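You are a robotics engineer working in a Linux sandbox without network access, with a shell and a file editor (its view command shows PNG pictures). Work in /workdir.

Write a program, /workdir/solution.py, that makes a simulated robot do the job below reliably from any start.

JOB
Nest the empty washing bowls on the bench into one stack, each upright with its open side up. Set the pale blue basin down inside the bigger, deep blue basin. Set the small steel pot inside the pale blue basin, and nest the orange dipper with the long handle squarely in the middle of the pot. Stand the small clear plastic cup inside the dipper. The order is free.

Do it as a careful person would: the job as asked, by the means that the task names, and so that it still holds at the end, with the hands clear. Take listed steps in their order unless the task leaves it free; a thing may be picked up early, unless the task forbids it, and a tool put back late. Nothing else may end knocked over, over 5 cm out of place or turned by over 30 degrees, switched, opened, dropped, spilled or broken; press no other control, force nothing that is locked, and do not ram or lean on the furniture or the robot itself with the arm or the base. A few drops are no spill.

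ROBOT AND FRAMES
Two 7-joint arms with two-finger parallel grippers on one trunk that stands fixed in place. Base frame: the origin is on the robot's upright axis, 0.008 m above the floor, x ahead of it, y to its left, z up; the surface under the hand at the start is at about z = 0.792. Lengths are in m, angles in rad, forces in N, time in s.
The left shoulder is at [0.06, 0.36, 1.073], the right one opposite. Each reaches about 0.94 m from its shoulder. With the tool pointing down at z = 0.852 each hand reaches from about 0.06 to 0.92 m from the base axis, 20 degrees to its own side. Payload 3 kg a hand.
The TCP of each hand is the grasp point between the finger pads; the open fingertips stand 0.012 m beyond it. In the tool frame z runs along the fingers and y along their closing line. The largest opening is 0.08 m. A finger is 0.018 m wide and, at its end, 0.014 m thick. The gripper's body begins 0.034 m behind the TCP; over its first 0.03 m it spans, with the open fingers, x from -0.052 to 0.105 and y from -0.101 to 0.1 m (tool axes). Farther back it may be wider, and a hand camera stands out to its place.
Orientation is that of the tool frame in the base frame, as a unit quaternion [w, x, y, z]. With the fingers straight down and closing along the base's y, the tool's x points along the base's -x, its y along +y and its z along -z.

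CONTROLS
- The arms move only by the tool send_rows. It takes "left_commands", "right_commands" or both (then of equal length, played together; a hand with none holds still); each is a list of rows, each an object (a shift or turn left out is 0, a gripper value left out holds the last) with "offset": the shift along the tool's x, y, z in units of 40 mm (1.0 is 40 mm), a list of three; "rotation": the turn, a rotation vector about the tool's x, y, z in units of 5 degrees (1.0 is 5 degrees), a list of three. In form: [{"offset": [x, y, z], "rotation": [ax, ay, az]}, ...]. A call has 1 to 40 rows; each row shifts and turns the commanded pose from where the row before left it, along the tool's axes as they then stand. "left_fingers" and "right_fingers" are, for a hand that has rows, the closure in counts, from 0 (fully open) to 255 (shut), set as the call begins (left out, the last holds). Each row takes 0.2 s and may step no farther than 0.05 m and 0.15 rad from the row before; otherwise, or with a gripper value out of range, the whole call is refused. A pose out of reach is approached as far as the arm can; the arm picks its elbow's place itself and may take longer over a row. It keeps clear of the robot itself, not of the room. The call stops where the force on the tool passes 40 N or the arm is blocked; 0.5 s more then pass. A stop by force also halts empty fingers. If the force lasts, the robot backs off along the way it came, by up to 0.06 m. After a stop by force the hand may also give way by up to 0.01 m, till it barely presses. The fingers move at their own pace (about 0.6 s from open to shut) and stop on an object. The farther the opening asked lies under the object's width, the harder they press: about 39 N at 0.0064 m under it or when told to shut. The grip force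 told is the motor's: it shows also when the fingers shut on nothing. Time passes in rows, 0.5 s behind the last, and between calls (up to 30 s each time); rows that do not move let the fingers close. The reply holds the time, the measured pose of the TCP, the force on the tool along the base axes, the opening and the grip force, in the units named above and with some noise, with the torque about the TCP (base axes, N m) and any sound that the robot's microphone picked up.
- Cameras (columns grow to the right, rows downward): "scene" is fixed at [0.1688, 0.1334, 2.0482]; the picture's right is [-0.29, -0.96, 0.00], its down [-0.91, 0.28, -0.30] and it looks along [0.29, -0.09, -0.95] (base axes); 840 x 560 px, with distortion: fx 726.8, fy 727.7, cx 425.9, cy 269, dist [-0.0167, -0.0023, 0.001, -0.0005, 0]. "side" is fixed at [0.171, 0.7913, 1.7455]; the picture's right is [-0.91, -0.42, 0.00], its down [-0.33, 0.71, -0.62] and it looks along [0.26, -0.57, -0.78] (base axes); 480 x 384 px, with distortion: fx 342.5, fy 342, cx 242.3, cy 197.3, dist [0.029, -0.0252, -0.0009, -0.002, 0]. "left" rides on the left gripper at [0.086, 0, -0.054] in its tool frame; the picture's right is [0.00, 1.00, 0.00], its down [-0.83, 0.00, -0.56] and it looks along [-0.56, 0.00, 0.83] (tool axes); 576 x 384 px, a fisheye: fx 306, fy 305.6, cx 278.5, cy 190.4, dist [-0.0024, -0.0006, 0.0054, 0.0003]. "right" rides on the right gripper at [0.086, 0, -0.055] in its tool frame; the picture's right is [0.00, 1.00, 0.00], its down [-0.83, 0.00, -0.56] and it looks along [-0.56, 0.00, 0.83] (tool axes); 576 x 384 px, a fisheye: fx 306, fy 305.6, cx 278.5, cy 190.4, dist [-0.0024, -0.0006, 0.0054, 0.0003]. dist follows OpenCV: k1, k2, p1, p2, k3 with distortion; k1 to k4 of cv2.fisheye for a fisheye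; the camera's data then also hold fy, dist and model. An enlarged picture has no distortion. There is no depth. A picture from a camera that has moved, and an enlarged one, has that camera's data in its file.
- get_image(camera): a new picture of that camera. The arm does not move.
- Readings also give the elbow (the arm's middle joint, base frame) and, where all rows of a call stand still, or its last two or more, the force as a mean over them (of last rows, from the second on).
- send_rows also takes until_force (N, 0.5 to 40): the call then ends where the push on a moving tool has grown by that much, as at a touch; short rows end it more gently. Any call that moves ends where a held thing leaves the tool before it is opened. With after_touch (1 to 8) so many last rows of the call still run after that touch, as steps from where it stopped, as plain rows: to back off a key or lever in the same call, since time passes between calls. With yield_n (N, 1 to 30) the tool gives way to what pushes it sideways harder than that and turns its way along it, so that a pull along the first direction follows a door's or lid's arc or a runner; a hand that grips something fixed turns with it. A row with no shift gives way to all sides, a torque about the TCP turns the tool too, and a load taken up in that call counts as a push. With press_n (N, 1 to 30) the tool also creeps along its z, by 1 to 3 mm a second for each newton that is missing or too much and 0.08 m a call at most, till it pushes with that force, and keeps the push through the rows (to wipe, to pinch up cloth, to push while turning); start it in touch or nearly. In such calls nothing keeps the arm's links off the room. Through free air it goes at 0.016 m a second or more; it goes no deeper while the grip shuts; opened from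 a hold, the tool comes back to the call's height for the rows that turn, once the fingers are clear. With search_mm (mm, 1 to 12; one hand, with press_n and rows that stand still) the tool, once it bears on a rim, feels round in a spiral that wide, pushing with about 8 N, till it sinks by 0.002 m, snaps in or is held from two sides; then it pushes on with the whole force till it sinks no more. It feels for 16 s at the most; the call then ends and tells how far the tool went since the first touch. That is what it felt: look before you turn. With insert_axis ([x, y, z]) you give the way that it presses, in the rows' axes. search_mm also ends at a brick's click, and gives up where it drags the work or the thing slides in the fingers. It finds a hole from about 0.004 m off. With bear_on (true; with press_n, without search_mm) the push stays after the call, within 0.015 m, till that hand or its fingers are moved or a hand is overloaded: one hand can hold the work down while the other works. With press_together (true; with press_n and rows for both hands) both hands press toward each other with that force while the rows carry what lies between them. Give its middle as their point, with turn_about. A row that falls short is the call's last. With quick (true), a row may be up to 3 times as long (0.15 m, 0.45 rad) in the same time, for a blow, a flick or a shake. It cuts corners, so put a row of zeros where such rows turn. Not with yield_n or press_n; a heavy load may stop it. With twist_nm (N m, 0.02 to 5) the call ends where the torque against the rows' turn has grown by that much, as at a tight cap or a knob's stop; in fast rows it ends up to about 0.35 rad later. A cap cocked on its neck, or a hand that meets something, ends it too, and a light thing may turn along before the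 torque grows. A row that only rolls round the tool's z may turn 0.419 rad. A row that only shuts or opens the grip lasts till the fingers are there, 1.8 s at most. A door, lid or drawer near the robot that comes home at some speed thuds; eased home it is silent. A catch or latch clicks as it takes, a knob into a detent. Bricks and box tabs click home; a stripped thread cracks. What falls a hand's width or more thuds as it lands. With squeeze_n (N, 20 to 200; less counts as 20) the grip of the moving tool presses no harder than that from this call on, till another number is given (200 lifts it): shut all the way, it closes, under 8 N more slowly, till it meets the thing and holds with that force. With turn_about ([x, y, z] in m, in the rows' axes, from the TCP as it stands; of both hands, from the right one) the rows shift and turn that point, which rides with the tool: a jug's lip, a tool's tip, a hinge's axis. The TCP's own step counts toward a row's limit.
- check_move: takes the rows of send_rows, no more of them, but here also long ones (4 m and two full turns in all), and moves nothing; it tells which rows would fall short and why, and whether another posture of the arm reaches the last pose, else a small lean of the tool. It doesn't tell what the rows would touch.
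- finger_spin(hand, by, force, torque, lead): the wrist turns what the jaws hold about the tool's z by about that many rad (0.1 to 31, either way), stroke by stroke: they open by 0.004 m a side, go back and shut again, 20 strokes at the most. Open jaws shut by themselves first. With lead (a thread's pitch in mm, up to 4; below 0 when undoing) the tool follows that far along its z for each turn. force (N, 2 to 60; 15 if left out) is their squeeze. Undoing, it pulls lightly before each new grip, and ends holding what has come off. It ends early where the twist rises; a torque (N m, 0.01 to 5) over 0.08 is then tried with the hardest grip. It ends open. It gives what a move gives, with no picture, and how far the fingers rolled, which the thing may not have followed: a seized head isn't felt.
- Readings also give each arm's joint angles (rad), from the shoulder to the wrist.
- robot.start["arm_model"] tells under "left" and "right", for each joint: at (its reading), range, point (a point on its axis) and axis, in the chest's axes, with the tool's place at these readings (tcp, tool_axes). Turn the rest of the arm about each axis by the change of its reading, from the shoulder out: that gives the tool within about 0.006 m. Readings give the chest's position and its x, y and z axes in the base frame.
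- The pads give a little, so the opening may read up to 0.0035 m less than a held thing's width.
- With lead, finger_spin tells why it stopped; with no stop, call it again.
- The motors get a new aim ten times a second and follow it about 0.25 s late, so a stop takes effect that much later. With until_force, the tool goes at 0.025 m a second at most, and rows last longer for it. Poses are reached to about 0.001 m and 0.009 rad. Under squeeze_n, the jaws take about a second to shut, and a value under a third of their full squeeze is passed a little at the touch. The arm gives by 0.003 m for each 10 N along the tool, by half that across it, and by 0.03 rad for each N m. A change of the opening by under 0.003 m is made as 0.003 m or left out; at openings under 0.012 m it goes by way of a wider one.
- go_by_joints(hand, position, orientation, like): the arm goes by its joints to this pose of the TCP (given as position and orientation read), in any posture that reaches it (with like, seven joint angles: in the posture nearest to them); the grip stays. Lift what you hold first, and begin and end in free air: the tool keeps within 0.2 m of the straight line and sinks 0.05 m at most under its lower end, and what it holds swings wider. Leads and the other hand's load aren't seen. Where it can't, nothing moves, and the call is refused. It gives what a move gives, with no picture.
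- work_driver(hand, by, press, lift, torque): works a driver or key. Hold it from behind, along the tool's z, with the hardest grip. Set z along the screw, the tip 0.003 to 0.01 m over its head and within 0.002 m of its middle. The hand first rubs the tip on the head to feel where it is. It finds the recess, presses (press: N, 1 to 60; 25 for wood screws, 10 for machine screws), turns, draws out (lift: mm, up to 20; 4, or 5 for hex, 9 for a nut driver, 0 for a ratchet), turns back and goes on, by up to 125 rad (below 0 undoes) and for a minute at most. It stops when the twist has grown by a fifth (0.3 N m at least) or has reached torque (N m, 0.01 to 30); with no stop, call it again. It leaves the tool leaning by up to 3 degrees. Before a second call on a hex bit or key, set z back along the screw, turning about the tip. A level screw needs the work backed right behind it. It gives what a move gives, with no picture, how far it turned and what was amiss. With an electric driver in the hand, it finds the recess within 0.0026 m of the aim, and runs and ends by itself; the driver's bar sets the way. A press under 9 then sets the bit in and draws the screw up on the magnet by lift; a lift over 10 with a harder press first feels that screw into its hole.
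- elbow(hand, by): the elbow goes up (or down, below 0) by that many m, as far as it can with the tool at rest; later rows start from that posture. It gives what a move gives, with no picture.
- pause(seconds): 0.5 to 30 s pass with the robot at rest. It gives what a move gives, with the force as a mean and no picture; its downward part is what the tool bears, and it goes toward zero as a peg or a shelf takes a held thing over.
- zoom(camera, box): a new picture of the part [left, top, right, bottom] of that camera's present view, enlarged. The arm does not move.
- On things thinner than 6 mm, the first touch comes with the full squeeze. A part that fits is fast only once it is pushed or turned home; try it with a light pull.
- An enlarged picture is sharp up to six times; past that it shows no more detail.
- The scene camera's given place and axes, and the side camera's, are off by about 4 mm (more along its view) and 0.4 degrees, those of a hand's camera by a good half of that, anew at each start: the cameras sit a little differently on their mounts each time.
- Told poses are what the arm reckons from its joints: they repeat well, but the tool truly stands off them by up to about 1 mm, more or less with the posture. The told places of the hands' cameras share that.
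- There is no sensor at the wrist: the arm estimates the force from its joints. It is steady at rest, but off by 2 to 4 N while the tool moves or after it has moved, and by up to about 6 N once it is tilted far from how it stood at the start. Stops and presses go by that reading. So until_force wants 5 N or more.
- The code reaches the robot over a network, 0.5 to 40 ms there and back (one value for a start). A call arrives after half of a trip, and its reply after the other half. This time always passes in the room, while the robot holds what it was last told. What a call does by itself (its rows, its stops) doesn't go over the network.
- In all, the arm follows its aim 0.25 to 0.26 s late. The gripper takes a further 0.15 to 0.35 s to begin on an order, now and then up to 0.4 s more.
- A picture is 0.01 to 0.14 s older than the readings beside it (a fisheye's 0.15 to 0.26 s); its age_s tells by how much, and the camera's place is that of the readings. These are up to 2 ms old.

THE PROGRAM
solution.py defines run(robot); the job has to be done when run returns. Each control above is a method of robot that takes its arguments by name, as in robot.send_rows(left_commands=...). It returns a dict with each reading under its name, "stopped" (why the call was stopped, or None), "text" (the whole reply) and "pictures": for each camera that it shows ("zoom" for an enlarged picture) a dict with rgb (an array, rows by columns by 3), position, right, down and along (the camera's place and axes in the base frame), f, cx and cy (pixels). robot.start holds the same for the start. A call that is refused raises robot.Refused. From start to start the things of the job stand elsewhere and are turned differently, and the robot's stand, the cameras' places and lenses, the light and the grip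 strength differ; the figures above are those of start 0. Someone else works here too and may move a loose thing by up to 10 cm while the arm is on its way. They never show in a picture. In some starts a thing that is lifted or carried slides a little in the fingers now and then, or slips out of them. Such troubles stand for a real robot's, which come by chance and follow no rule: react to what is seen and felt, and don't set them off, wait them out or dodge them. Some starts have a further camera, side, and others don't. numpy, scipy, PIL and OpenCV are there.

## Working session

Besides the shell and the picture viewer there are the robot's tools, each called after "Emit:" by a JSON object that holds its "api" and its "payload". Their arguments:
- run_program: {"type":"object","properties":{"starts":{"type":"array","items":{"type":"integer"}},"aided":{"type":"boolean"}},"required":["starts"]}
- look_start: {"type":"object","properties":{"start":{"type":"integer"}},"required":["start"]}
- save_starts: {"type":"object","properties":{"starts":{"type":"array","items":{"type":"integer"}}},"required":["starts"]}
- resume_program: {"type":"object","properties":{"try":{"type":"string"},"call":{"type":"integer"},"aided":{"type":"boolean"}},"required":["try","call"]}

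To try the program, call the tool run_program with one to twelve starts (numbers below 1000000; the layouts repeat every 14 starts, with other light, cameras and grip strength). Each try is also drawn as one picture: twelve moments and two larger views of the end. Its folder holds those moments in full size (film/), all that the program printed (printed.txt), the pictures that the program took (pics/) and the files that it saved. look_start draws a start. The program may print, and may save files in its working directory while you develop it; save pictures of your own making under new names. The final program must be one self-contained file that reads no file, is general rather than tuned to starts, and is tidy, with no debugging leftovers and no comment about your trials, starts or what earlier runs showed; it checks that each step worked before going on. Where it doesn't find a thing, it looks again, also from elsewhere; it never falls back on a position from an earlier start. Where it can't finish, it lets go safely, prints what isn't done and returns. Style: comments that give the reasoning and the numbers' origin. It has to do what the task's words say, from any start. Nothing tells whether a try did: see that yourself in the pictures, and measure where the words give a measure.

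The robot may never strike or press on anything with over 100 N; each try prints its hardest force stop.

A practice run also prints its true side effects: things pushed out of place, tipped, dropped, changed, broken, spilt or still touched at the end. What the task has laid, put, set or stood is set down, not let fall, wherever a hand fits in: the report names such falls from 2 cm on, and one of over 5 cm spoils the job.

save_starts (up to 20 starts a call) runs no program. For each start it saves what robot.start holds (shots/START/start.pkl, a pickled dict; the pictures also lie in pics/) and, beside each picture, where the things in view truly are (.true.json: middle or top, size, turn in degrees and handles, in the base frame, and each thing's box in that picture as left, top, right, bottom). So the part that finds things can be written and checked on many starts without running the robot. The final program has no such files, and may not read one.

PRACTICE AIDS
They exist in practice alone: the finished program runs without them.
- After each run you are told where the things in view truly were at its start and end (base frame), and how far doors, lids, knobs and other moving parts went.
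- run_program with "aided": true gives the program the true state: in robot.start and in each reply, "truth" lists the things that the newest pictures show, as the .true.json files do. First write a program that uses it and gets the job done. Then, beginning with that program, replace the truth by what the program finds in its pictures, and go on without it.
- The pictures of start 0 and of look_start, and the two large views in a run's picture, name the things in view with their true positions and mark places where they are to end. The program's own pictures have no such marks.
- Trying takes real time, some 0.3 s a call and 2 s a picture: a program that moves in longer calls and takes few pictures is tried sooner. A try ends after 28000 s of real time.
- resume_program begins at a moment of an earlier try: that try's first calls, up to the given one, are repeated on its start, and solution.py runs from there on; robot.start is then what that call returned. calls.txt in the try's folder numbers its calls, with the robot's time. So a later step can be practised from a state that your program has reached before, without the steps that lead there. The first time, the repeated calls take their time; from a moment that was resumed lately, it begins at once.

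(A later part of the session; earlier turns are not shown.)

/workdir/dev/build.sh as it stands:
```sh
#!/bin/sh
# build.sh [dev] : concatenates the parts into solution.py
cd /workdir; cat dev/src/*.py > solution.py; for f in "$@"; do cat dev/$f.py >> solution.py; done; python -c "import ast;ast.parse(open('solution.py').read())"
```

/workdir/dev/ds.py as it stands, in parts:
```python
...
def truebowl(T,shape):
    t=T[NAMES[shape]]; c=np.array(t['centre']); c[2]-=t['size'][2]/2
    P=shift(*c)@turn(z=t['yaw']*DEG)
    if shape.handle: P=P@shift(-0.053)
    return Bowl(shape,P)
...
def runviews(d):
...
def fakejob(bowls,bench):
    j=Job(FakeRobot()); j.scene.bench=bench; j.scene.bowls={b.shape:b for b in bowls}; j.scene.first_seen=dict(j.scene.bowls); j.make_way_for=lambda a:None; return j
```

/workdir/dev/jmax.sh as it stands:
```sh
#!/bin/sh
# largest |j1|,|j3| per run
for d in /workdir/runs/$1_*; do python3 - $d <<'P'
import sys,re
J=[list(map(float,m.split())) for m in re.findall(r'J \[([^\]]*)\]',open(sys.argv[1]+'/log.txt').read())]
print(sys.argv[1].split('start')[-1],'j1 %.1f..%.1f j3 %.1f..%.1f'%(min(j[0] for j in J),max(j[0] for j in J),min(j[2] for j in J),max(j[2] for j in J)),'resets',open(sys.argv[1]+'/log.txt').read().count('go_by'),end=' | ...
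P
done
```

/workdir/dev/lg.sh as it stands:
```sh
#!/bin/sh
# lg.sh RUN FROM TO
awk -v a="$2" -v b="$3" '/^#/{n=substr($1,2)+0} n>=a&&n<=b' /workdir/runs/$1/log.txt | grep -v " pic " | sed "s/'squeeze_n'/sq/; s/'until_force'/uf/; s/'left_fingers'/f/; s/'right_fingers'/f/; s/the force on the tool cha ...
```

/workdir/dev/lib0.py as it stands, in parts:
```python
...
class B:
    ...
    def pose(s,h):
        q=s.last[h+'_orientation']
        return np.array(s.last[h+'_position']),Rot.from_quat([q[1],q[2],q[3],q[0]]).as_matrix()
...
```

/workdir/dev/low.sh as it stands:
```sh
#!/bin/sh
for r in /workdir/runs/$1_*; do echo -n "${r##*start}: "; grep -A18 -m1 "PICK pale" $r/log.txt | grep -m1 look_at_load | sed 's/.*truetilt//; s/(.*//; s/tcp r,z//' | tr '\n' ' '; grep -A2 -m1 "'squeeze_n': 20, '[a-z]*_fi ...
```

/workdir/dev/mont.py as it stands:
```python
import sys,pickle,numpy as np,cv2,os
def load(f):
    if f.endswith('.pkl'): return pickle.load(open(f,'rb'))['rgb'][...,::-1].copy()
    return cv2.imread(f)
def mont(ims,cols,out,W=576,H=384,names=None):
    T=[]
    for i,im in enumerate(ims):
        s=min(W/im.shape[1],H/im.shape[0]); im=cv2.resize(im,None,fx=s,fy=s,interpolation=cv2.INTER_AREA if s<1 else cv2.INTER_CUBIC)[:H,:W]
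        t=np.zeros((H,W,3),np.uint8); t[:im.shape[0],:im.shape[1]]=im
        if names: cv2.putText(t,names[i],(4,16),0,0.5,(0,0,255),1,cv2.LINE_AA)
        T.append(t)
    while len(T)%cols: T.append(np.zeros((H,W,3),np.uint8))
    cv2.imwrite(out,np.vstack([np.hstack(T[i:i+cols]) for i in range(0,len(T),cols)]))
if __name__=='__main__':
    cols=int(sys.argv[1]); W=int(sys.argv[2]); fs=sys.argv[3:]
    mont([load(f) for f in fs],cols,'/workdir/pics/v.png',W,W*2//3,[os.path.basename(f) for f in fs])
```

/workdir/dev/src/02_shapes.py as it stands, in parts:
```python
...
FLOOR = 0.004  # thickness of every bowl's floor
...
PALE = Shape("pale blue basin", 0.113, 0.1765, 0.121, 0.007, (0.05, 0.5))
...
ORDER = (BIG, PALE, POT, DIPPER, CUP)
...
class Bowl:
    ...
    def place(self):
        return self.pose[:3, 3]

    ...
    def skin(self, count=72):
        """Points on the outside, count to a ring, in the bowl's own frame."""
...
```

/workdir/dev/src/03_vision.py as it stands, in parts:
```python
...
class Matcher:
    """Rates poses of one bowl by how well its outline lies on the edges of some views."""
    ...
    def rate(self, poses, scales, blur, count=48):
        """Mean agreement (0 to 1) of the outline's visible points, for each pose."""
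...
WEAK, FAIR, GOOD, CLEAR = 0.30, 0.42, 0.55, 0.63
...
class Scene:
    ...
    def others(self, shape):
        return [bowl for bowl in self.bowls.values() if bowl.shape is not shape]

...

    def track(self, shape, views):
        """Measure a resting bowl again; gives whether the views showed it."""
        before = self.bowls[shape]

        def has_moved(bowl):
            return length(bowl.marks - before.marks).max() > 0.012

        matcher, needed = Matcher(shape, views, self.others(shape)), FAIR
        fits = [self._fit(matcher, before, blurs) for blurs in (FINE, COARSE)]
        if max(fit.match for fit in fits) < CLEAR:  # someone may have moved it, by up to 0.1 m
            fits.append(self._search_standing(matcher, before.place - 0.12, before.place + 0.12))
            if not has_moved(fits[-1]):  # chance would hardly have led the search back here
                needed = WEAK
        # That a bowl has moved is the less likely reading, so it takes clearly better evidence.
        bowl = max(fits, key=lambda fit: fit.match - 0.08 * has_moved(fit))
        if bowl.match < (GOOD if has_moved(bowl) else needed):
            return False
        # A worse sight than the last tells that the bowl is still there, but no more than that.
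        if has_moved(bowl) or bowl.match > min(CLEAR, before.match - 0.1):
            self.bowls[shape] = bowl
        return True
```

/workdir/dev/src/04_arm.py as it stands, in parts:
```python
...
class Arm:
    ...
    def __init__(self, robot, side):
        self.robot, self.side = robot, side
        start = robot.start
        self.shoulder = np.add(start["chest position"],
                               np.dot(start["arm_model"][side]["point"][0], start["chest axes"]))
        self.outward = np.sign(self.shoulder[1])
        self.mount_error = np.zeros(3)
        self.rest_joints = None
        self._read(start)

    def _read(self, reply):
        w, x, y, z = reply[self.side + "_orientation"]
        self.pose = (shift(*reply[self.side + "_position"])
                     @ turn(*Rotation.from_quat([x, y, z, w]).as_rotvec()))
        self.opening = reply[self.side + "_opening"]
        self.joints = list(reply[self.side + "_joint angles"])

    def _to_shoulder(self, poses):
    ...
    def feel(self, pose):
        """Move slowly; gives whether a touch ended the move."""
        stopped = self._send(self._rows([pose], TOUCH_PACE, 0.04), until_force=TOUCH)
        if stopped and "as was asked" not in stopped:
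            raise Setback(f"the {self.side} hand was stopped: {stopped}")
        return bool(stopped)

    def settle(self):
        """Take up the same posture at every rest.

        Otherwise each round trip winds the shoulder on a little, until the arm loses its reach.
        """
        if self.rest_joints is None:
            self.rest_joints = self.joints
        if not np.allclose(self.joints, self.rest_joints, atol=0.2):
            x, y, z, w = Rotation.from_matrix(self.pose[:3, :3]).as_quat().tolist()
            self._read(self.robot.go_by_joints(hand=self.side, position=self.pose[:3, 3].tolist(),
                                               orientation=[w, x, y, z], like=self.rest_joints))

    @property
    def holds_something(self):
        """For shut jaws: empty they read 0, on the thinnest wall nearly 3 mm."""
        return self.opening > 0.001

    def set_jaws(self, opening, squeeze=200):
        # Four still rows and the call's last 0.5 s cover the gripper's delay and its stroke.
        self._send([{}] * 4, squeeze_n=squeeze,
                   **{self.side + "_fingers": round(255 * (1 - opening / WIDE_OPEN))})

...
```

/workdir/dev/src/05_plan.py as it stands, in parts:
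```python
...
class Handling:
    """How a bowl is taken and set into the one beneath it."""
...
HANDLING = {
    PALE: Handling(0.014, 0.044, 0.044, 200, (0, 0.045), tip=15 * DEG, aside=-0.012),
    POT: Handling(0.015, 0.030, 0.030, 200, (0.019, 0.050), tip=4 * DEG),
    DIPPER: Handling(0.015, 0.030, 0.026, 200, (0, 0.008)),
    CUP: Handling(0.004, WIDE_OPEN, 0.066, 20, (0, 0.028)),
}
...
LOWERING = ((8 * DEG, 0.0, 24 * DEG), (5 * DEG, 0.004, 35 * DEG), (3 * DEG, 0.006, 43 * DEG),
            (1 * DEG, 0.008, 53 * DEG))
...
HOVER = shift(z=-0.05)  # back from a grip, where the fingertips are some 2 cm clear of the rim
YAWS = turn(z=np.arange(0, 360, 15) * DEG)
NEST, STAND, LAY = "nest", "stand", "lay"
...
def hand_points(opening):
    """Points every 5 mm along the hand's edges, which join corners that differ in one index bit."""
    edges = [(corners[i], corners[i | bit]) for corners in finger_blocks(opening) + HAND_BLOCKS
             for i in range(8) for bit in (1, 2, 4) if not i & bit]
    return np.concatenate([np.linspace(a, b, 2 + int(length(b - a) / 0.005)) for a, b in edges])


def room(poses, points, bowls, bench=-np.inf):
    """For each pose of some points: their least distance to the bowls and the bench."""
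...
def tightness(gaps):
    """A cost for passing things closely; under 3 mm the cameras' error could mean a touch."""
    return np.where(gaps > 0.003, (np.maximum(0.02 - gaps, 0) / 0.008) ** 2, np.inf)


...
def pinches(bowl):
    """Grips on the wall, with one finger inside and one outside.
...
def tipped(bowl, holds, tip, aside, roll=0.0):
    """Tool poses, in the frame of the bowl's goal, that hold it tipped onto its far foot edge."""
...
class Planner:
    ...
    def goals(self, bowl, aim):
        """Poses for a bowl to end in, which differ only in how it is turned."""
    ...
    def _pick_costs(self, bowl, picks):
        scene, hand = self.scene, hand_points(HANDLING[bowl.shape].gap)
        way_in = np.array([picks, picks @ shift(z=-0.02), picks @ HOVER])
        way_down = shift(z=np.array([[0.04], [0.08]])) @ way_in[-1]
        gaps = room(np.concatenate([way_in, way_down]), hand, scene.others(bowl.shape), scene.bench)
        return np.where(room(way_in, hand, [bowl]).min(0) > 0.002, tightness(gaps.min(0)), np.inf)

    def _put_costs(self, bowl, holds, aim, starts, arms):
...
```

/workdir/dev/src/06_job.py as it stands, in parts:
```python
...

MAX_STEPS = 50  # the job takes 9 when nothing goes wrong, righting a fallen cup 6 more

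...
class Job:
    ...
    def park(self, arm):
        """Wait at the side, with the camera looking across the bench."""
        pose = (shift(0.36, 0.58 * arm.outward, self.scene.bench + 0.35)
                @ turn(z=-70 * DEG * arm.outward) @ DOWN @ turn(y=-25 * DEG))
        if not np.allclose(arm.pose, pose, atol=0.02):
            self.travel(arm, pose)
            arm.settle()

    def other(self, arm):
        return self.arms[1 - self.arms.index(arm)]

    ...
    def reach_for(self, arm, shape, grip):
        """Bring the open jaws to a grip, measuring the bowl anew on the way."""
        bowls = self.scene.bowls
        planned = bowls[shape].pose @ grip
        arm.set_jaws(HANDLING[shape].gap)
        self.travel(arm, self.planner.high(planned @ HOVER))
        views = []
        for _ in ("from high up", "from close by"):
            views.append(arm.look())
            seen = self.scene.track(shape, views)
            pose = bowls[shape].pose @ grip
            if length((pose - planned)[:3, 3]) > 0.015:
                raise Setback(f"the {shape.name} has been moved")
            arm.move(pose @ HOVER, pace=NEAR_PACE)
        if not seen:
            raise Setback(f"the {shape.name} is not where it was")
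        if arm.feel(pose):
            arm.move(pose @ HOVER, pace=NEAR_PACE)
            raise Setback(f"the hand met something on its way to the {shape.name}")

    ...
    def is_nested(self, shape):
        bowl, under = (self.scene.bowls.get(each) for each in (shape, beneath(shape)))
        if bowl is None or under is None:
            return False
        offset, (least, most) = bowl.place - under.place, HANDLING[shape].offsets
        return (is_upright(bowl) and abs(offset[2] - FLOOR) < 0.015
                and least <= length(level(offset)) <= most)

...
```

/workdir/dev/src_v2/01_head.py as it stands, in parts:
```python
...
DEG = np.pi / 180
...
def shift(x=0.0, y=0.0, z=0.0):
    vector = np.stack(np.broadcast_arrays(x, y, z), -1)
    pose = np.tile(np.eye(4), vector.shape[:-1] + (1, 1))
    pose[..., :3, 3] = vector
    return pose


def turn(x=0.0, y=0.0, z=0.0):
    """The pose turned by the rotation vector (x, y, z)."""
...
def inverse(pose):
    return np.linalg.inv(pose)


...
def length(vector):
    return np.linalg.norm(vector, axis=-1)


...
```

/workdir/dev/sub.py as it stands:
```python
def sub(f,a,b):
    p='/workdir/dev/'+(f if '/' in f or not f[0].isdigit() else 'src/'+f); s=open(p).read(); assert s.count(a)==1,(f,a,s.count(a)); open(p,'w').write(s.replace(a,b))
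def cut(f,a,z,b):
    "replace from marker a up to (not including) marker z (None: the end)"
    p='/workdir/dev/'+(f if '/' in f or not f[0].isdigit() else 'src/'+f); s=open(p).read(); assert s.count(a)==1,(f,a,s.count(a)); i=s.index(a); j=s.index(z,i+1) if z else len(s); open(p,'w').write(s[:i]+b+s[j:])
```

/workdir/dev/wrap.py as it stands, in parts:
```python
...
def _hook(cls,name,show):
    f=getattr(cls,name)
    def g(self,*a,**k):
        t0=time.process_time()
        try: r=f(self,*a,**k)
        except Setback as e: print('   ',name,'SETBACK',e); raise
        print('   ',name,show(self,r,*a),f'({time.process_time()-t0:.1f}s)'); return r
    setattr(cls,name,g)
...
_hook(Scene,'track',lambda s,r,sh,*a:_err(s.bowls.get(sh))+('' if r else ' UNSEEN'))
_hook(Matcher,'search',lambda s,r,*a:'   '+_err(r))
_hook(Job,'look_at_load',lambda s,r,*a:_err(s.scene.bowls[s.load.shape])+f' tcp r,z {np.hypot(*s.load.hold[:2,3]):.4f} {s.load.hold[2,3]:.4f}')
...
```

```bash
cd /workdir/dev && cp -r src src_v3 && python - <<'E'
from sub import *
sub('03_vision.py','''    def track(self, shape, views):''','''    def shows(self, shape, view):
        """Whether one view by itself bears out where a bowl is thought to be."""
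        bowl, matcher = self.bowls[shape], Matcher(shape, [view], self.others(shape))
        return matcher.rate(bowl.pose[None], bowl.scale, 3)[0] > WEAK

    def track(self, shape, views):''')
sub('06_job.py','''            seen = self.scene.track(shape, views)
''','''            self.scene.track(shape, views)
''')
sub('06_job.py','''        if not seen:
''','''        if not self.scene.shows(shape, views[-1]):  # it may have been moved between the views
''')
sub('06_job.py','abs(offset[2] - FLOOR) < 0.015','offset[2] < FLOOR + 0.015')
sub('05_plan.py','PALE: Handling(0.014, 0.044, 0.044,','PALE: Handling(0.020, 0.044, 0.046,')
sub('04_arm.py','''        self.rest_joints = None
        self._read(start)
''','''        self.start_joints = list(start[side + "_joint angles"])
        self._read(start)
''')
sub('04_arm.py','''        self.joints = list(reply[self.side + "_joint angles"])
''','')
cut('04_arm.py','    def settle(self):','    @property\n    def holds','''    def settle(self):
        """Keep the tool where it is, but go back to a posture like that of the start.

        Otherwise each round trip winds the shoulder on a little, until the arm loses its reach.
        """
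        x, y, z, w = Rotation.from_matrix(self.pose[:3, :3]).as_quat().tolist()
        self._read(self.robot.go_by_joints(hand=self.side, position=self.pose[:3, 3].tolist(),
                                           orientation=[w, x, y, z], like=self.start_joints))

''')
sub('wrap.py',"_hook(Matcher,","_hook(Scene,'shows',lambda s,r,sh,v:f'{sh.name} {Matcher(sh,[v],s.others(sh)).rate(s.bowls[sh].pose[None],s.bowls[sh].scale,3)[0]:.2f}')\n_hook(Matcher,")
E
cd ..; sh dev/build.sh wrap
```

```text
(no output)
```

Emit:
{"api": "run_program", "payload": {"starts": [33,39,46,52,53,54], "aided": true}}

```text
start 33: the program ran to its end; ended at 36 s after 14 calls; force stops 0; side effects: none; picture: runs/032_start33/film.png
truly, at the start (base frame, m): pale blue basin middle [0.593, -0.322, 0.874], turned -96.0 degrees; big blue basin middle [0.615, 0.148, 0.897], turned -96.0 degrees; steel pot middle [0.391, -0.149, 0.834], turned -96.0 degrees; orange water dipper middle [0.359, -0.43, 0.854], turned -96.0 degrees; clear dosing cup middle [0.558, 0.479, 0.843], turned -52.0 degrees; green spout cap middle [0.799, -0.476, 1.039], turned -106.0 degrees
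truly, at the end (base frame, m): pale blue basin middle [0.593, -0.322, 0.874], turned -96.0 degrees; big blue basin middle [0.615, 0.148, 0.897], turned -96.0 degrees; steel pot middle [0.391, -0.149, 0.834], turned -96.0 degrees; orange water dipper middle [0.359, -0.43, 0.854], turned -96.0 degrees; clear dosing cup middle [0.558, 0.479, 0.843], turned -52.0 degrees; sponge middle [0.513, -0.766, 0.824]
Not done: the pale blue basin is not nested in the big blue basin. | Not done: the steel pot is not nested in the pale blue basin. | Not done: the orange dipper is not nested in the steel pot. | Not done: the clear cup is not nested in the orange dipper.

start 39: the program ran to its end; ended at 36 s after 14 calls; force stops 0; side effects: none; picture: runs/032_start39/film.png
truly, at the start (base frame, m): pale blue basin middle [0.656, -0.189, 0.864], turned -92.0 degrees; big blue basin middle [0.643, 0.282, 0.887], turned -92.0 degrees; steel pot middle [0.441, -0.031, 0.825], turned -92.0 degrees; orange water dipper middle [0.431, -0.314, 0.845], turned -92.0 degrees; clear dosing cup middle [0.576, 0.646, 0.834], turned -46.0 degrees; green spout cap middle [0.873, -0.327, 1.03], turned -102.0 degrees; washing-up liquid middle [0.873, -0.327, 0.911], turned -102.0 degrees
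truly, at the end (base frame, m): pale blue basin middle [0.656, -0.189, 0.864], turned -92.0 degrees; big blue basin middle [0.643, 0.282, 0.887], turned -92.0 degrees; steel pot middle [0.441, -0.031, 0.825], turned -92.0 degrees; orange water dipper middle [0.431, -0.314, 0.845], turned -92.0 degrees; clear dosing cup middle [0.576, 0.646, 0.834], turned -46.0 degrees; sponge middle [0.609, -0.638, 0.815]
Not done: the pale blue basin is not nested in the big blue basin. | Not done: the steel pot is not nested in the pale blue basin. | Not done: the orange dipper is not nested in the steel pot. | Not done: the clear cup is not nested in the orange dipper.

start 46: the program ran to its end; ended at 117 s after 28 calls; force stops 0; side effects: none; picture: runs/032_start46/film.png
truly, at the start (base frame, m): pale blue basin middle [0.597, -0.215, 0.858], turned -94.0 degrees; big blue basin middle [0.597, 0.256, 0.881], turned -94.0 degrees; steel pot middle [0.387, -0.051, 0.818], turned -94.0 degrees; orange water dipper middle [0.368, -0.543, 0.839], turned -136.0 degrees; clear dosing cup middle [0.489, 0.722, 0.828], turned 30.0 degrees; green spout cap middle [0.81, -0.359, 1.024], turned -104.0 degrees; body wash bottle middle [0.862, -0.371, 1.544], turned -94.0 degrees; body wash bottle middle [0.866, -0.284, 1.544], turned -92.0 degrees; cream cleaner middle [0.854, -0.491, 1.562], turned -94.0 degrees
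truly, at the end (base frame, m): pale blue basin middle [0.597, -0.215, 0.858], turned -94.0 degrees; big blue basin middle [0.597, 0.256, 0.881], turned -94.0 degrees; steel pot middle [0.387, -0.051, 0.818], turned -94.0 degrees; orange water dipper middle [0.368, -0.543, 0.839], turned -136.0 degrees; clear dosing cup middle [0.489, 0.722, 0.828], turned 30.0 degrees; sponge middle [0.538, -0.662, 0.809]; crumpled tissue middle [0.624, 0.632, 0.799], its own corners [[0.628, 0.579, 0.817], [0.61, 0.558, 0.793], [0.634, 0.705, 0.793], [0.64, 0.702, 0.819]], 29% lying open
truly, parts that move: blue bench drawer slides from 0 (shut) to 330 (open) mm: 0 at the start, 0 to 0 on the way, 0 at the end
Not done: the pale blue basin is not nested in the big blue basin. | Not done: the steel pot is not nested in the pale blue basin. | Not done: the orange dipper is not nested in the steel pot. | Not done: the clear cup is not nested in the orange dipper.

start 52: the program ran to its end; ended at 36 s after 14 calls; force stops 0; side effects: none; picture: runs/032_start52/film.png
truly, at the start (base frame, m): pale blue basin middle [0.603, -0.115, 0.864], turned -86.0 degrees; big blue basin middle [0.542, 0.352, 0.887], turned -86.0 degrees; steel pot middle [0.374, 0.02, 0.824], turned -86.0 degrees; orange water dipper middle [0.393, -0.263, 0.844], turned -86.0 degrees; clear dosing cup middle [0.325, 0.711, 0.833], turned 15.0 degrees; green spout cap middle [0.834, -0.23, 1.029], turned -96.0 degrees
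truly, at the end (base frame, m): pale blue basin middle [0.603, -0.115, 0.864], turned -86.0 degrees; big blue basin middle [0.542, 0.352, 0.887], turned -86.0 degrees; steel pot middle [0.374, 0.02, 0.824], turned -86.0 degrees; orange water dipper middle [0.393, -0.263, 0.844], turned -86.0 degrees; clear dosing cup middle [0.325, 0.711, 0.833], turned 15.0 degrees; crumpled tissue middle [0.518, 0.749, 0.804], its own corners [[0.529, 0.697, 0.822], [0.514, 0.674, 0.798], [0.518, 0.823, 0.798], [0.525, 0.82, 0.824]], 29% lying open; sponge middle [0.603, -0.566, 0.814]
Not done: the pale blue basin is not nested in the big blue basin. | Not done: the steel pot is not nested in the pale blue basin. | Not done: the orange dipper is not nested in the steel pot. | Not done: the clear cup is not nested in the orange dipper.

start 53: the program ran to its end; ended at 36 s after 14 calls; force stops 0; side effects: none; picture: runs/032_start53/film.png
truly, at the start (base frame, m): pale blue basin middle [0.656, -0.189, 0.864], turned -92.0 degrees; big blue basin middle [0.643, 0.282, 0.887], turned -92.0 degrees; steel pot middle [0.441, -0.031, 0.825], turned -92.0 degrees; orange water dipper middle [0.431, -0.314, 0.845], turned -92.0 degrees; clear dosing cup middle [0.576, 0.646, 0.834], turned -46.0 degrees; green spout cap middle [0.873, -0.327, 1.03], turned -102.0 degrees; body wash bottle middle [0.927, -0.246, 1.548], turned -91.0 degrees; spray bottle trigger middle [0.987, -0.146, 1.024], turned to -0.0 degrees (shut 0.0, open 20.0)
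truly, at the end (base frame, m): pale blue basin middle [0.656, -0.189, 0.864], turned -92.0 degrees; big blue basin middle [0.643, 0.282, 0.887], turned -92.0 degrees; steel pot middle [0.441, -0.031, 0.825], turned -92.0 degrees; orange water dipper middle [0.431, -0.314, 0.845], turned -92.0 degrees; clear dosing cup middle [0.576, 0.646, 0.834], turned -46.0 degrees; sponge middle [0.609, -0.638, 0.815]
truly, parts that move: spray bottle trigger turns from 0 (shut) to 20 (open) degrees: -0 at the start, -0 to -0 on the way, -0 at the end
Not done: the pale blue basin is not nested in the big blue basin. | Not done: the steel pot is not nested in the pale blue basin. | Not done: the orange dipper is not nested in the steel pot. | Not done: the clear cup is not nested in the orange dipper.

start 54: the program ran to its end; ended at 36 s after 14 calls; force stops 0; side effects: none; picture: runs/032_start54/film.png
truly, at the start (base frame, m): pale blue basin middle [0.613, -0.168, 0.872], turned -89.0 degrees; big blue basin middle [0.578, 0.301, 0.895], turned -89.0 degrees; steel pot middle [0.391, -0.021, 0.832], turned -89.0 degrees; orange water dipper middle [0.394, -0.304, 0.852], turned -89.0 degrees; clear dosing cup middle [0.473, 0.616, 0.841], turned 61.0 degrees; green spout cap middle [0.836, -0.296, 1.037], turned -99.0 degrees; body wash bottle middle [0.888, -0.265, 1.555], turned -89.0 degrees; body wash bottle middle [0.886, -0.177, 1.555], turned -88.0 degrees
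truly, at the end (base frame, m): pale blue basin middle [0.613, -0.168, 0.872], turned -89.0 degrees; big blue basin middle [0.578, 0.301, 0.895], turned -89.0 degrees; steel pot middle [0.391, -0.021, 0.832], turned -89.0 degrees; orange water dipper middle [0.394, -0.304, 0.852], turned -89.0 degrees; clear dosing cup middle [0.473, 0.616, 0.841], turned 61.0 degrees; sponge middle [0.588, -0.618, 0.822]; crumpled tissue middle [0.576, 0.718, 0.812], its own corners [[0.584, 0.665, 0.83], [0.567, 0.643, 0.806], [0.58, 0.791, 0.806], [0.587, 0.788, 0.832]], 29% lying open
Not done: the pale blue basin is not nested in the big blue basin. | Not done: the steel pot is not nested in the pale blue basin. | Not done: the orange dipper is not nested in the steel pot. | Not done: the clear cup is not nested in the orange dipper.
```

```bash
cd /workdir/dev && tail -12 ../runs/032_start33/log.txt | cut -c1-150; cat > t18.py <<'E'
from ds import *
V=runviews('032_start33'); T=V[V.ns[-1]].truth
B=[truebowl(T,s) for s in ORDER]; j=fakejob(B,B[0].place[2])
for d in(.014,.016,.018,.020,.022):
    HANDLING[PALE]=replace(HANDLING[PALE],depth=d); b=B[1]; g=pinches(b); k=np.argmin(g.costs)
    hand=hand_points(.044)
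    print(d,'self',room((b.pose@g.picks[k])[None],hand,[b]).round(4),end=' ')
    for tip in(15,17,19):
      for aside in (-.012,-.006):
        put=j.planner.goals(b,NEST)[:1]@tipped(b,g.holds[k],tip*DEG,aside)
        print((tip,aside),room(put,hand_points(.036),[B[0]]).round(4),room(put@inverse(g.holds[k]),b.skin()[72:],[B[0]]).round(4),end=' ')
    print()
    print('   lowering',[room(j.planner.goals(b,NEST)[:1]@tipped(b,g.holds[k],*s),hand_points(o),[B[0]]).round(4)[0] for s,o in zip(LOWERING,(.014,.022,.028,.036))])
E
python t18.py
```

```text
    search    steel  at [ 0.392 -0.15   0.805] tilt 0.0 s 0.993 m 0.75 | err [ 0.7 -1.3 -2.9] truetilt 0 (1.3s)
    find steel  at [ 0.392 -0.15   0.805] tilt 0.0 s 0.993 m 0.75 | err [ 0.7 -1.3 -2.9] truetilt 0 bench 0.8104 (1.3s)
    search    orange at [ 0.366 -0.379  0.809] tilt 0.0 s 0.991 m 0.69 | err [ 1.1 -2.   1.2] truetilt 0 (1.1s)
    find orange at [ 0.366 -0.379  0.809] tilt 0.0 s 0.991 m 0.69 | err [ 1.1 -2.   1.2] truetilt 0 bench 0.8098 (1.2s)
    search    clear  at [0.559 0.479 0.808] tilt 0.0 s 0.986 m 0.70 | err [ 1.4 -0.1 -0.1] truetilt 0 (1.2s)
    find clear  at [0.559 0.479 0.808] tilt 0.0 s 0.986 m 0.70 | err [ 1.4 -0.1 -0.1] truetilt 0 bench 0.8092 (1.3s)
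#13 t35.6 r n16  [ 0.36 -0.58  1.16] F [1.3, 0.3, -0.3] op 0.08 0.0  J [ 0.8 -1.4 -1. ]
#14 go_by_joints [0.745, -1.375, -0.976, 2.295, -0.609, 1.672, -1.1]
Not done: the pale blue basin is not nested in the big blue basin.
Not done: the steel pot is not nested in the pale blue basin.
Not done: the orange dipper is not nested in the steel pot.
Not done: the clear cup is not nested in the orange dipper.
0.014 self [0.0062] (15, -0.012) [0.0166] [0.0056] (15, -0.006) [0.0162] [0.] (17, -0.012) [0.0282] [0.0011] (17, -0.006) [0.0288] [-0.0012] (19, -0.012) [0.0405] [-0.0013] (19, -0.006) [0.0418] [-0.0011] 
   lowering [np.float64(0.0153), np.float64(0.0142), np.float64(0.0143), np.float64(0.0182)]
0.016 self [0.004] (15, -0.012) [0.0144] [0.0056] (15, -0.006) [0.014] [0.] (17, -0.012) [0.026] [0.0011] (17, -0.006) [0.0267] [-0.0012] (19, -0.012) [0.0384] [-0.0013] (19, -0.006) [0.0397] [-0.0011] 
   lowering [np.float64(0.0132), np.float64(0.0123), np.float64(0.0127), np.float64(0.0169)]
0.018 self [0.0018] (15, -0.012) [0.0121] [0.0056] (15, -0.006) [0.0119] [0.] (17, -0.012) [0.0238] [0.0011] (17, -0.006) [0.0246] [-0.0012] (19, -0.012) [0.0362] [-0.0013] (19, -0.006) [0.0377] [-0.0011] 
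   lowering [np.float64(0.0111), np.float64(0.0105), np.float64(0.0111), np.float64(0.0155)]
0.02 self [-0.0004] (15, -0.012) [0.0099] [0.0056] (15, -0.006) [0.0097] [0.] (17, -0.012) [0.0216] [0.0011] (17, -0.006) [0.0225] [-0.0012] (19, -0.012) [0.0341] [-0.0013] (19, -0.006) [0.0357] [-0.0011] 
   lowering [np.float64(0.0091), np.float64(0.0087), np.float64(0.0095), np.float64(0.0143)]
0.022 self [-0.0026] (15, -0.012) [0.0077] [0.0056] (15, -0.006) [0.0076] [0.] (17, -0.012) [0.0195] [0.0011] (17, -0.006) [0.0205] [-0.0012] (19, -0.012) [0.032] [-0.0013] (19, -0.006) [0.0336] [-0.0011] 
   lowering [np.float64(0.0071), np.float64(0.0069), np.float64(0.0078), np.float64(0.0131)]
```

```bash
cd /workdir/dev && python - <<'E'
from sub import *
sub('04_arm.py','''        self.start_joints = list(start[side + "_joint angles"])
''','')
cut('04_arm.py','    def settle(self):','    @property\n    def holds','''    def settle(self, like):
        """Keep the tool where it is, but take up the posture nearest to these joint angles."""
        x, y, z, w = Rotation.from_matrix(self.pose[:3, :3]).as_quat().tolist()
        self._read(self.robot.go_by_joints(hand=self.side, position=self.pose[:3, 3].tolist(),
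                                           orientation=[w, x, y, z], like=like))

''')
sub('06_job.py','''            arm.settle()
''','''            arm.settle(REST_JOINTS)
''')
sub('06_job.py','''MAX_STEPS = 50''','''# Each round trip winds a shoulder on a little, until the arm would lose its reach. So it always
# waits in the same posture: first joint at mid-range, elbow up. The arms mirror each other.
REST_JOINTS = [0.0, -0.7, -0.7, 2.3, 0.0, 1.3, -1.7]

MAX_STEPS = 50''')
sub('05_plan.py','''YAWS = turn(''','''SLACK = 0.004  # a grip may end this much short, where the gripper's body meets the rim
YAWS = turn(''')
sub('05_plan.py','''        return np.where(room(way_in, hand, [bowl]).min(0) > 0.002, tightness(gaps.min(0)), np.inf)
''','''        fits = room(way_in @ shift(z=-SLACK), hand, [bowl]).min(0) > 0.002
        return np.where(fits, tightness(gaps.min(0)), np.inf)
''')
sub('06_job.py','''        if arm.feel(pose):
''','''        if arm.feel(pose) and length((pose - arm.pose)[:3, 3]) > SLACK:
''')
E
cd ..; sh dev/build.sh wrap
```

```text
(no output)
```

Emit:
{"api": "run_program", "payload": {"starts": [33,46,52], "aided": true}}

```text
start 33: the program ran to its end; ended at 239 s after 124 calls; force stops 0; side effects: none; picture: runs/033_start33/film.png
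truly, at the start (base frame, m): pale blue basin middle [0.593, -0.322, 0.874], turned -96.0 degrees; big blue basin middle [0.615, 0.148, 0.897], turned -96.0 degrees; steel pot middle [0.391, -0.149, 0.834], turned -96.0 degrees; orange water dipper middle [0.359, -0.43, 0.854], turned -96.0 degrees; clear dosing cup middle [0.558, 0.479, 0.843], turned -52.0 degrees; green spout cap middle [0.799, -0.476, 1.039], turned -106.0 degrees
truly, at the end (base frame, m): pale blue basin middle [0.622, 0.147, 0.878], turned -67.0 degrees; big blue basin middle [0.615, 0.148, 0.897], turned -96.0 degrees; steel pot middle [0.644, 0.164, 0.842], turned -81.0 degrees; orange water dipper middle [0.597, 0.141, 0.866], turned -152.0 degrees; clear dosing cup middle [0.644, 0.166, 0.859], turned -49.0 degrees; sponge middle [0.513, -0.766, 0.824]

start 46: the program ran to its end; ended at 300 s after 159 calls; force stops 0; side effects: none; picture: runs/033_start46/film.png
truly, at the start (base frame, m): pale blue basin middle [0.597, -0.215, 0.858], turned -94.0 degrees; big blue basin middle [0.597, 0.256, 0.881], turned -94.0 degrees; steel pot middle [0.387, -0.051, 0.818], turned -94.0 degrees; orange water dipper middle [0.368, -0.543, 0.839], turned -136.0 degrees; clear dosing cup middle [0.489, 0.722, 0.828], turned 30.0 degrees; green spout cap middle [0.81, -0.359, 1.024], turned -104.0 degrees; body wash bottle middle [0.862, -0.371, 1.544], turned -94.0 degrees; body wash bottle middle [0.866, -0.284, 1.544], turned -92.0 degrees; cream cleaner middle [0.854, -0.491, 1.562], turned -94.0 degrees
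truly, at the end (base frame, m): pale blue basin middle [0.6, 0.262, 0.862], turned -62.0 degrees; big blue basin middle [0.597, 0.256, 0.881], turned -94.0 degrees; steel pot middle [0.618, 0.282, 0.826], turned -72.0 degrees; orange water dipper middle [0.576, 0.248, 0.851], turned -141.0 degrees; clear dosing cup middle [0.617, 0.281, 0.844], turned 35.0 degrees; sponge middle [0.538, -0.662, 0.809]; crumpled tissue middle [0.624, 0.632, 0.799], its own corners [[0.628, 0.579, 0.817], [0.61, 0.558, 0.793], [0.634, 0.705, 0.793], [0.64, 0.702, 0.819]], 29% lying open
truly, parts that move: green bench drawer slides from 0 (shut) to 330 (open) mm: 0 at the start, 0 to 0 on the way, 0 at the end; spray bottle trigger turns from 0 (shut) to 20 (open) degrees: -0 at the start, -0 to -0 on the way, -0 at the end; blue bench drawer slides from 0 (shut) to 330 (open) mm: 0 at the start, 0 to 0 on the way, 0 at the end; yellow bench drawer slides from 0 (shut) to 330 (open) mm: 0 at the start, 0 to 0 on the way, 0 at the end
PUT pale blue basin stand

start 52: the program ran to its end; ended at 230 s after 120 calls; force stops 0; side effects: none; picture: runs/033_start52/film.png
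truly, at the start (base frame, m): pale blue basin middle [0.603, -0.115, 0.864], turned -86.0 degrees; big blue basin middle [0.542, 0.352, 0.887], turned -86.0 degrees; steel pot middle [0.374, 0.02, 0.824], turned -86.0 degrees; orange water dipper middle [0.393, -0.263, 0.844], turned -86.0 degrees; clear dosing cup middle [0.325, 0.711, 0.833], turned 15.0 degrees; green spout cap middle [0.834, -0.23, 1.029], turned -96.0 degrees
truly, at the end (base frame, m): pale blue basin middle [0.548, 0.36, 0.868], turned -12.0 degrees; big blue basin middle [0.542, 0.352, 0.887], turned -86.0 degrees; steel pot middle [0.563, 0.381, 0.832], turned -74.0 degrees; orange water dipper middle [0.544, 0.331, 0.856], turned -109.0 degrees; clear dosing cup middle [0.561, 0.383, 0.849], turned 18.0 degrees; crumpled tissue middle [0.518, 0.749, 0.804], its own corners [[0.529, 0.697, 0.822], [0.514, 0.674, 0.798], [0.518, 0.823, 0.798], [0.525, 0.82, 0.824]], 29% lying open; sponge middle [0.603, -0.566, 0.814]
truly, parts that move: green bench drawer slides from 0 (shut) to 330 (open) mm: 0 at the start, 0 to 0 on the way, 0 at the end; yellow bench drawer slides from 0 (shut) to 330 (open) mm: 0 at the start, 0 to 0 on the way, 0 at the end
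```

```bash
cd /workdir; sh dev/low.sh 033; sh dev/jmax.sh 033; echo; grep -h "shows" runs/033_*/log.txt | awk '{print $(NF-2),$(NF-1)}' | tr '\n' ' '; grep -h go_by runs/033_start33/log.txt; sh dev/lg.sh 033_start46 13 48
```

```text
33:  0  0.1607 0.1009  F [-0.2, -1.0, 5.3] op 0.0367 17.5  F [-0.1, 0.3, -0.7] op 0.0466 0.0  
46:  2  0.1580 0.0981  F [-1.1, -0.7, 8.4] op 0.0338 21.2  F [-0.1, 1.8, 0.5] op 0.0458 0.1  
52:  2  0.1600 0.1018  F [-0.8, -2.5, 10.0] op 0.0367 21.0  F [-0.3, 1.9, 1.2] op 0.0467 0.1  
33 j1 -0.2..0.7 j3 -1.0..0.7 resets 6 | 46 j1 -0.4..0.7 j3 -0.9..0.6 resets 6 | 52 j1 -0.6..0.7 j3 -0.9..0.8 resets 4 | 
basin 0.65 pot 0.76 dipper 0.74 cup 0.80 basin 0.70 basin 0.69 pot 0.79 dipper 0.74 cup 0.78 basin 0.71 pot 0.78 dipper 0.77 cup 0.80 #2 go_by_joints [0.045, -0.675, -0.712, 2.37, 0.01, 1.396, -1.754]
#8 go_by_joints [0.047, -0.679, -0.714, 2.372, 0.009, 1.391, -1.751]
#14 go_by_joints [0.045, -0.681, -0.703, 2.353, 0.01, 1.421, -1.74]
#71 go_by_joints [0.052, -0.672, -0.709, 2.342, 0.012, 1.421, -1.751]
#98 go_by_joints [0.059, -0.679, -0.716, 2.351, 0.007, 1.417, -1.738]
#124 go_by_joints [0.052, -0.674, -0.707, 2.347, 0.009, 1.412, -1.749]
#13 t32.0 r n16 [ 0.358 -0.58 1.144] F [-0.2, -0.3, 1.0] op 0.08 0.0 J [ 0.2 -0.8 -0.8]
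#14 go_by_joints [0.044, -0.674, -0.714, 2.379, 0.003, 1.393, -1.752]
#15 t37.7 l n21 [0.563 0.629 1.073] F [-0.4, -0.4, 0.7] op 0.08 0.0 J [-0.2 0.2 -0.4]
#17 t39.5 l n6 [0.486 0.722 1.074] F [-0.4, 0.7, 0.0] op 0.08 0.1 J [-0.3 0.2 -0.4]
#19 t41.3 l n6 [0.408 0.813 1.074] F [-1.4, -0.2, 0.9] op 0.08 0.1 J [-0.4 0.3 -0.5]
 search clear at [0.488 0.72 0.795] tilt 2.3 s 0.973 m 0.62 | err [-0.8 -0.7 2. ] truetilt 0 (6.4s)
 search clear at [0. 0. 0.] tilt 0.0 s 1.000 m 0.00 | err [-489. -722. -793.] truetilt 0 (0.0s)
 search_fallen clear at [0.487 0.721 0.795] tilt 0.0 s 0.973 m 0.60 | err [-1.7 -1.2 2.3] truetilt 0 (8.7s)
#21 check every row is in reach
 PICK pale blue basin left az 180 z [ 0.43 -0. -0.9 ] x [ 0. 1. -0.] rel [ 0.43 -0. -0.9 ]
#22 t53.5 l n4 {sq: 200, f: 115} [0.409 0.813 1.074] F [-1.4, -0.3, 1.1] op 0.0441 0.2 J [-0.4 0.3 -0.5]
#23 t60.5 l n32 [ 0.413 -0.216 1.074] F [-0.7, -0.5, 0.3] op 0.0441 0.0 J [0.6 0.3 0.6]
 track pale b at [ 0.596 -0.213 0.795] tilt 0.0 s 0.992 m 0.71 | err [-0.7 1.6 2.7] truetilt 0 (0.2s)
#25 t63.6 l n12 [ 0.415 -0.214 0.94 ] F [-0.2, 0.8, 0.8] op 0.0441 0.1 J [0.6 0.5 0.5]
 track pale b at [ 0.596 -0.213 0.795] tilt 0.0 s 0.992 m 0.72 | err [-1.1 2.1 2.7] truetilt 0 (0.3s)
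#27 t65.1 l n3 [ 0.414 -0.213 0.941] F [-0.9, 0.9, 1.1] op 0.0441 0.1 J [0.6 0.5 0.5]
 shows pale blue basin 0.70 (0.0s)
#28 t68.3 l n13 {uf: 6} [ 0.436 -0.213 0.896] F [-1.8, 1.2, 2.3] op 0.0441 0.1 J [0.7 0.6 0.4]
#29 t70.2 l n4 {sq: 200, f: 255} [ 0.436 -0.213 0.896] F [-0.8, 1.7, 4.3] op 0.004 31.0 J [0.7 0.6 0.4]
#30 t71.7 l n5 [ 0.436 -0.213 0.925] F [0.3, 1.4, -2.1] op 0.0032 31.3 J [0.6 0.6 0.5]
 look_at_load pale b at [ 0.589 -0.232 0.821] tilt 2.6 s 0.992 m 0.64 | err [-1.8 -3.2 2.9] truetilt 2 tcp r,z 0.1580 0.0981 (0.3s)
#33 check every row is in reach
#34 t74.4 l n7 [ 0.445 -0.174 0.989] F [-1.8, -0.1, -1.6] op 0.0032 30.8 J [0.5 0.3 0.5]
 look_at_load pale b at [ 0.598 -0.216 0.893] tilt 1.4 s 0.992 m 0.64 | err [-1.9 -3.3 3.7] truetilt 1 tcp r,z 0.1577 0.0991 (0.3s)
#37 t76.3 l n5 [ 0.446 -0.174 0.953] F [-1.9, 0.6, -1.0] op 0.0032 31.3 J [0.5 0.4 0.5]
 look_at_load pale b at [ 0.597 -0.215 0.853] tilt 0.6 s 0.992 m 0.64 | err [-2.2 -2.5 3.1] truetilt 1 tcp r,z 0.1576 0.0989 (0.3s)
#40 t77.8 l n3 [ 0.446 -0.173 0.953] F [-0.4, -0.7, -0.4] op 0.0032 31.1 J [0.5 0.4 0.5]
#41 t82.0 l n18 {uf: 6} [ 0.445 -0.173 0.895] F [0.3, 1.1, 0.2] op 0.0032 30.6 STOP stopped in row 18 (left hand): TOUCH
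#42 t83.9 l n4 {sq: 200, f: 115} [ 0.446 -0.173 0.895] F [-0.6, -0.4, 0.5] op 0.0431 0.1 J [0.6 0.5 0.4]
#43 t85.6 l n6 [ 0.423 -0.168 0.94 ] F [-1.3, -0.1, 0.3] op 0.0431 0.1 J [0.5 0.4 0.5]
Looking PUT pale blue basin stand
#44 t88.5 l n12 [ 0.423 -0.168 1.074] F [-0.8, 0.9, 0.7] op 0.0431 0.1 J [0.5 0.2 0.6]
#45 t91.7 l n13 [ 0.432 -0.154 1.074] F [-0.3, -0.8, 1.9] op 0.0431 0.0 J [0.5 0.5 0.5]
#46 t93.6 l n4 {sq: 200, f: 0} [ 0.432 -0.155 1.074] F [-0.3, -0.9, 1.8] op 0.08 0.1 J [0.5 0.5 0.5]
#48 t95.6 l n7 [ 0.548 -0.046 1.074] F [-0.4, 1.3, 1.4] op 0.08 0.0 J [0.4 0.5 0.4]
```

```bash
cd /workdir/dev && sed -i 's/for tip in(15,17,19)/for tip in(16,17)/; s/(-.012,-.006)/(-.014,-.017)/; s/for d in(.014,.016,.018,.020,.022)/for d in(.020,.024)/' t18.py && python t18.py && python - <<'E'
from sub import *
sub('05_plan.py','tip=15 * DEG, aside=-0.012','tip=17 * DEG, aside=-0.017')
E
cd ..; sh dev/build.sh wrap
```

```text
0.02 self [-0.0004] (16, -0.014) [0.0157] [0.0052] (16, -0.017) [0.0161] [0.008] (17, -0.014) [0.0216] [0.003] (17, -0.017) [0.0216] [0.0058] 
   lowering [np.float64(0.0091), np.float64(0.0087), np.float64(0.0095), np.float64(0.0143)]
0.024 self [-0.0048] (16, -0.014) [0.0113] [0.0052] (16, -0.017) [0.0117] [0.008] (17, -0.014) [0.0172] [0.003] (17, -0.017) [0.0172] [0.0058] 
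   lowering [np.float64(0.0051), np.float64(0.005), np.float64(0.0062), np.float64(0.0121)]
```

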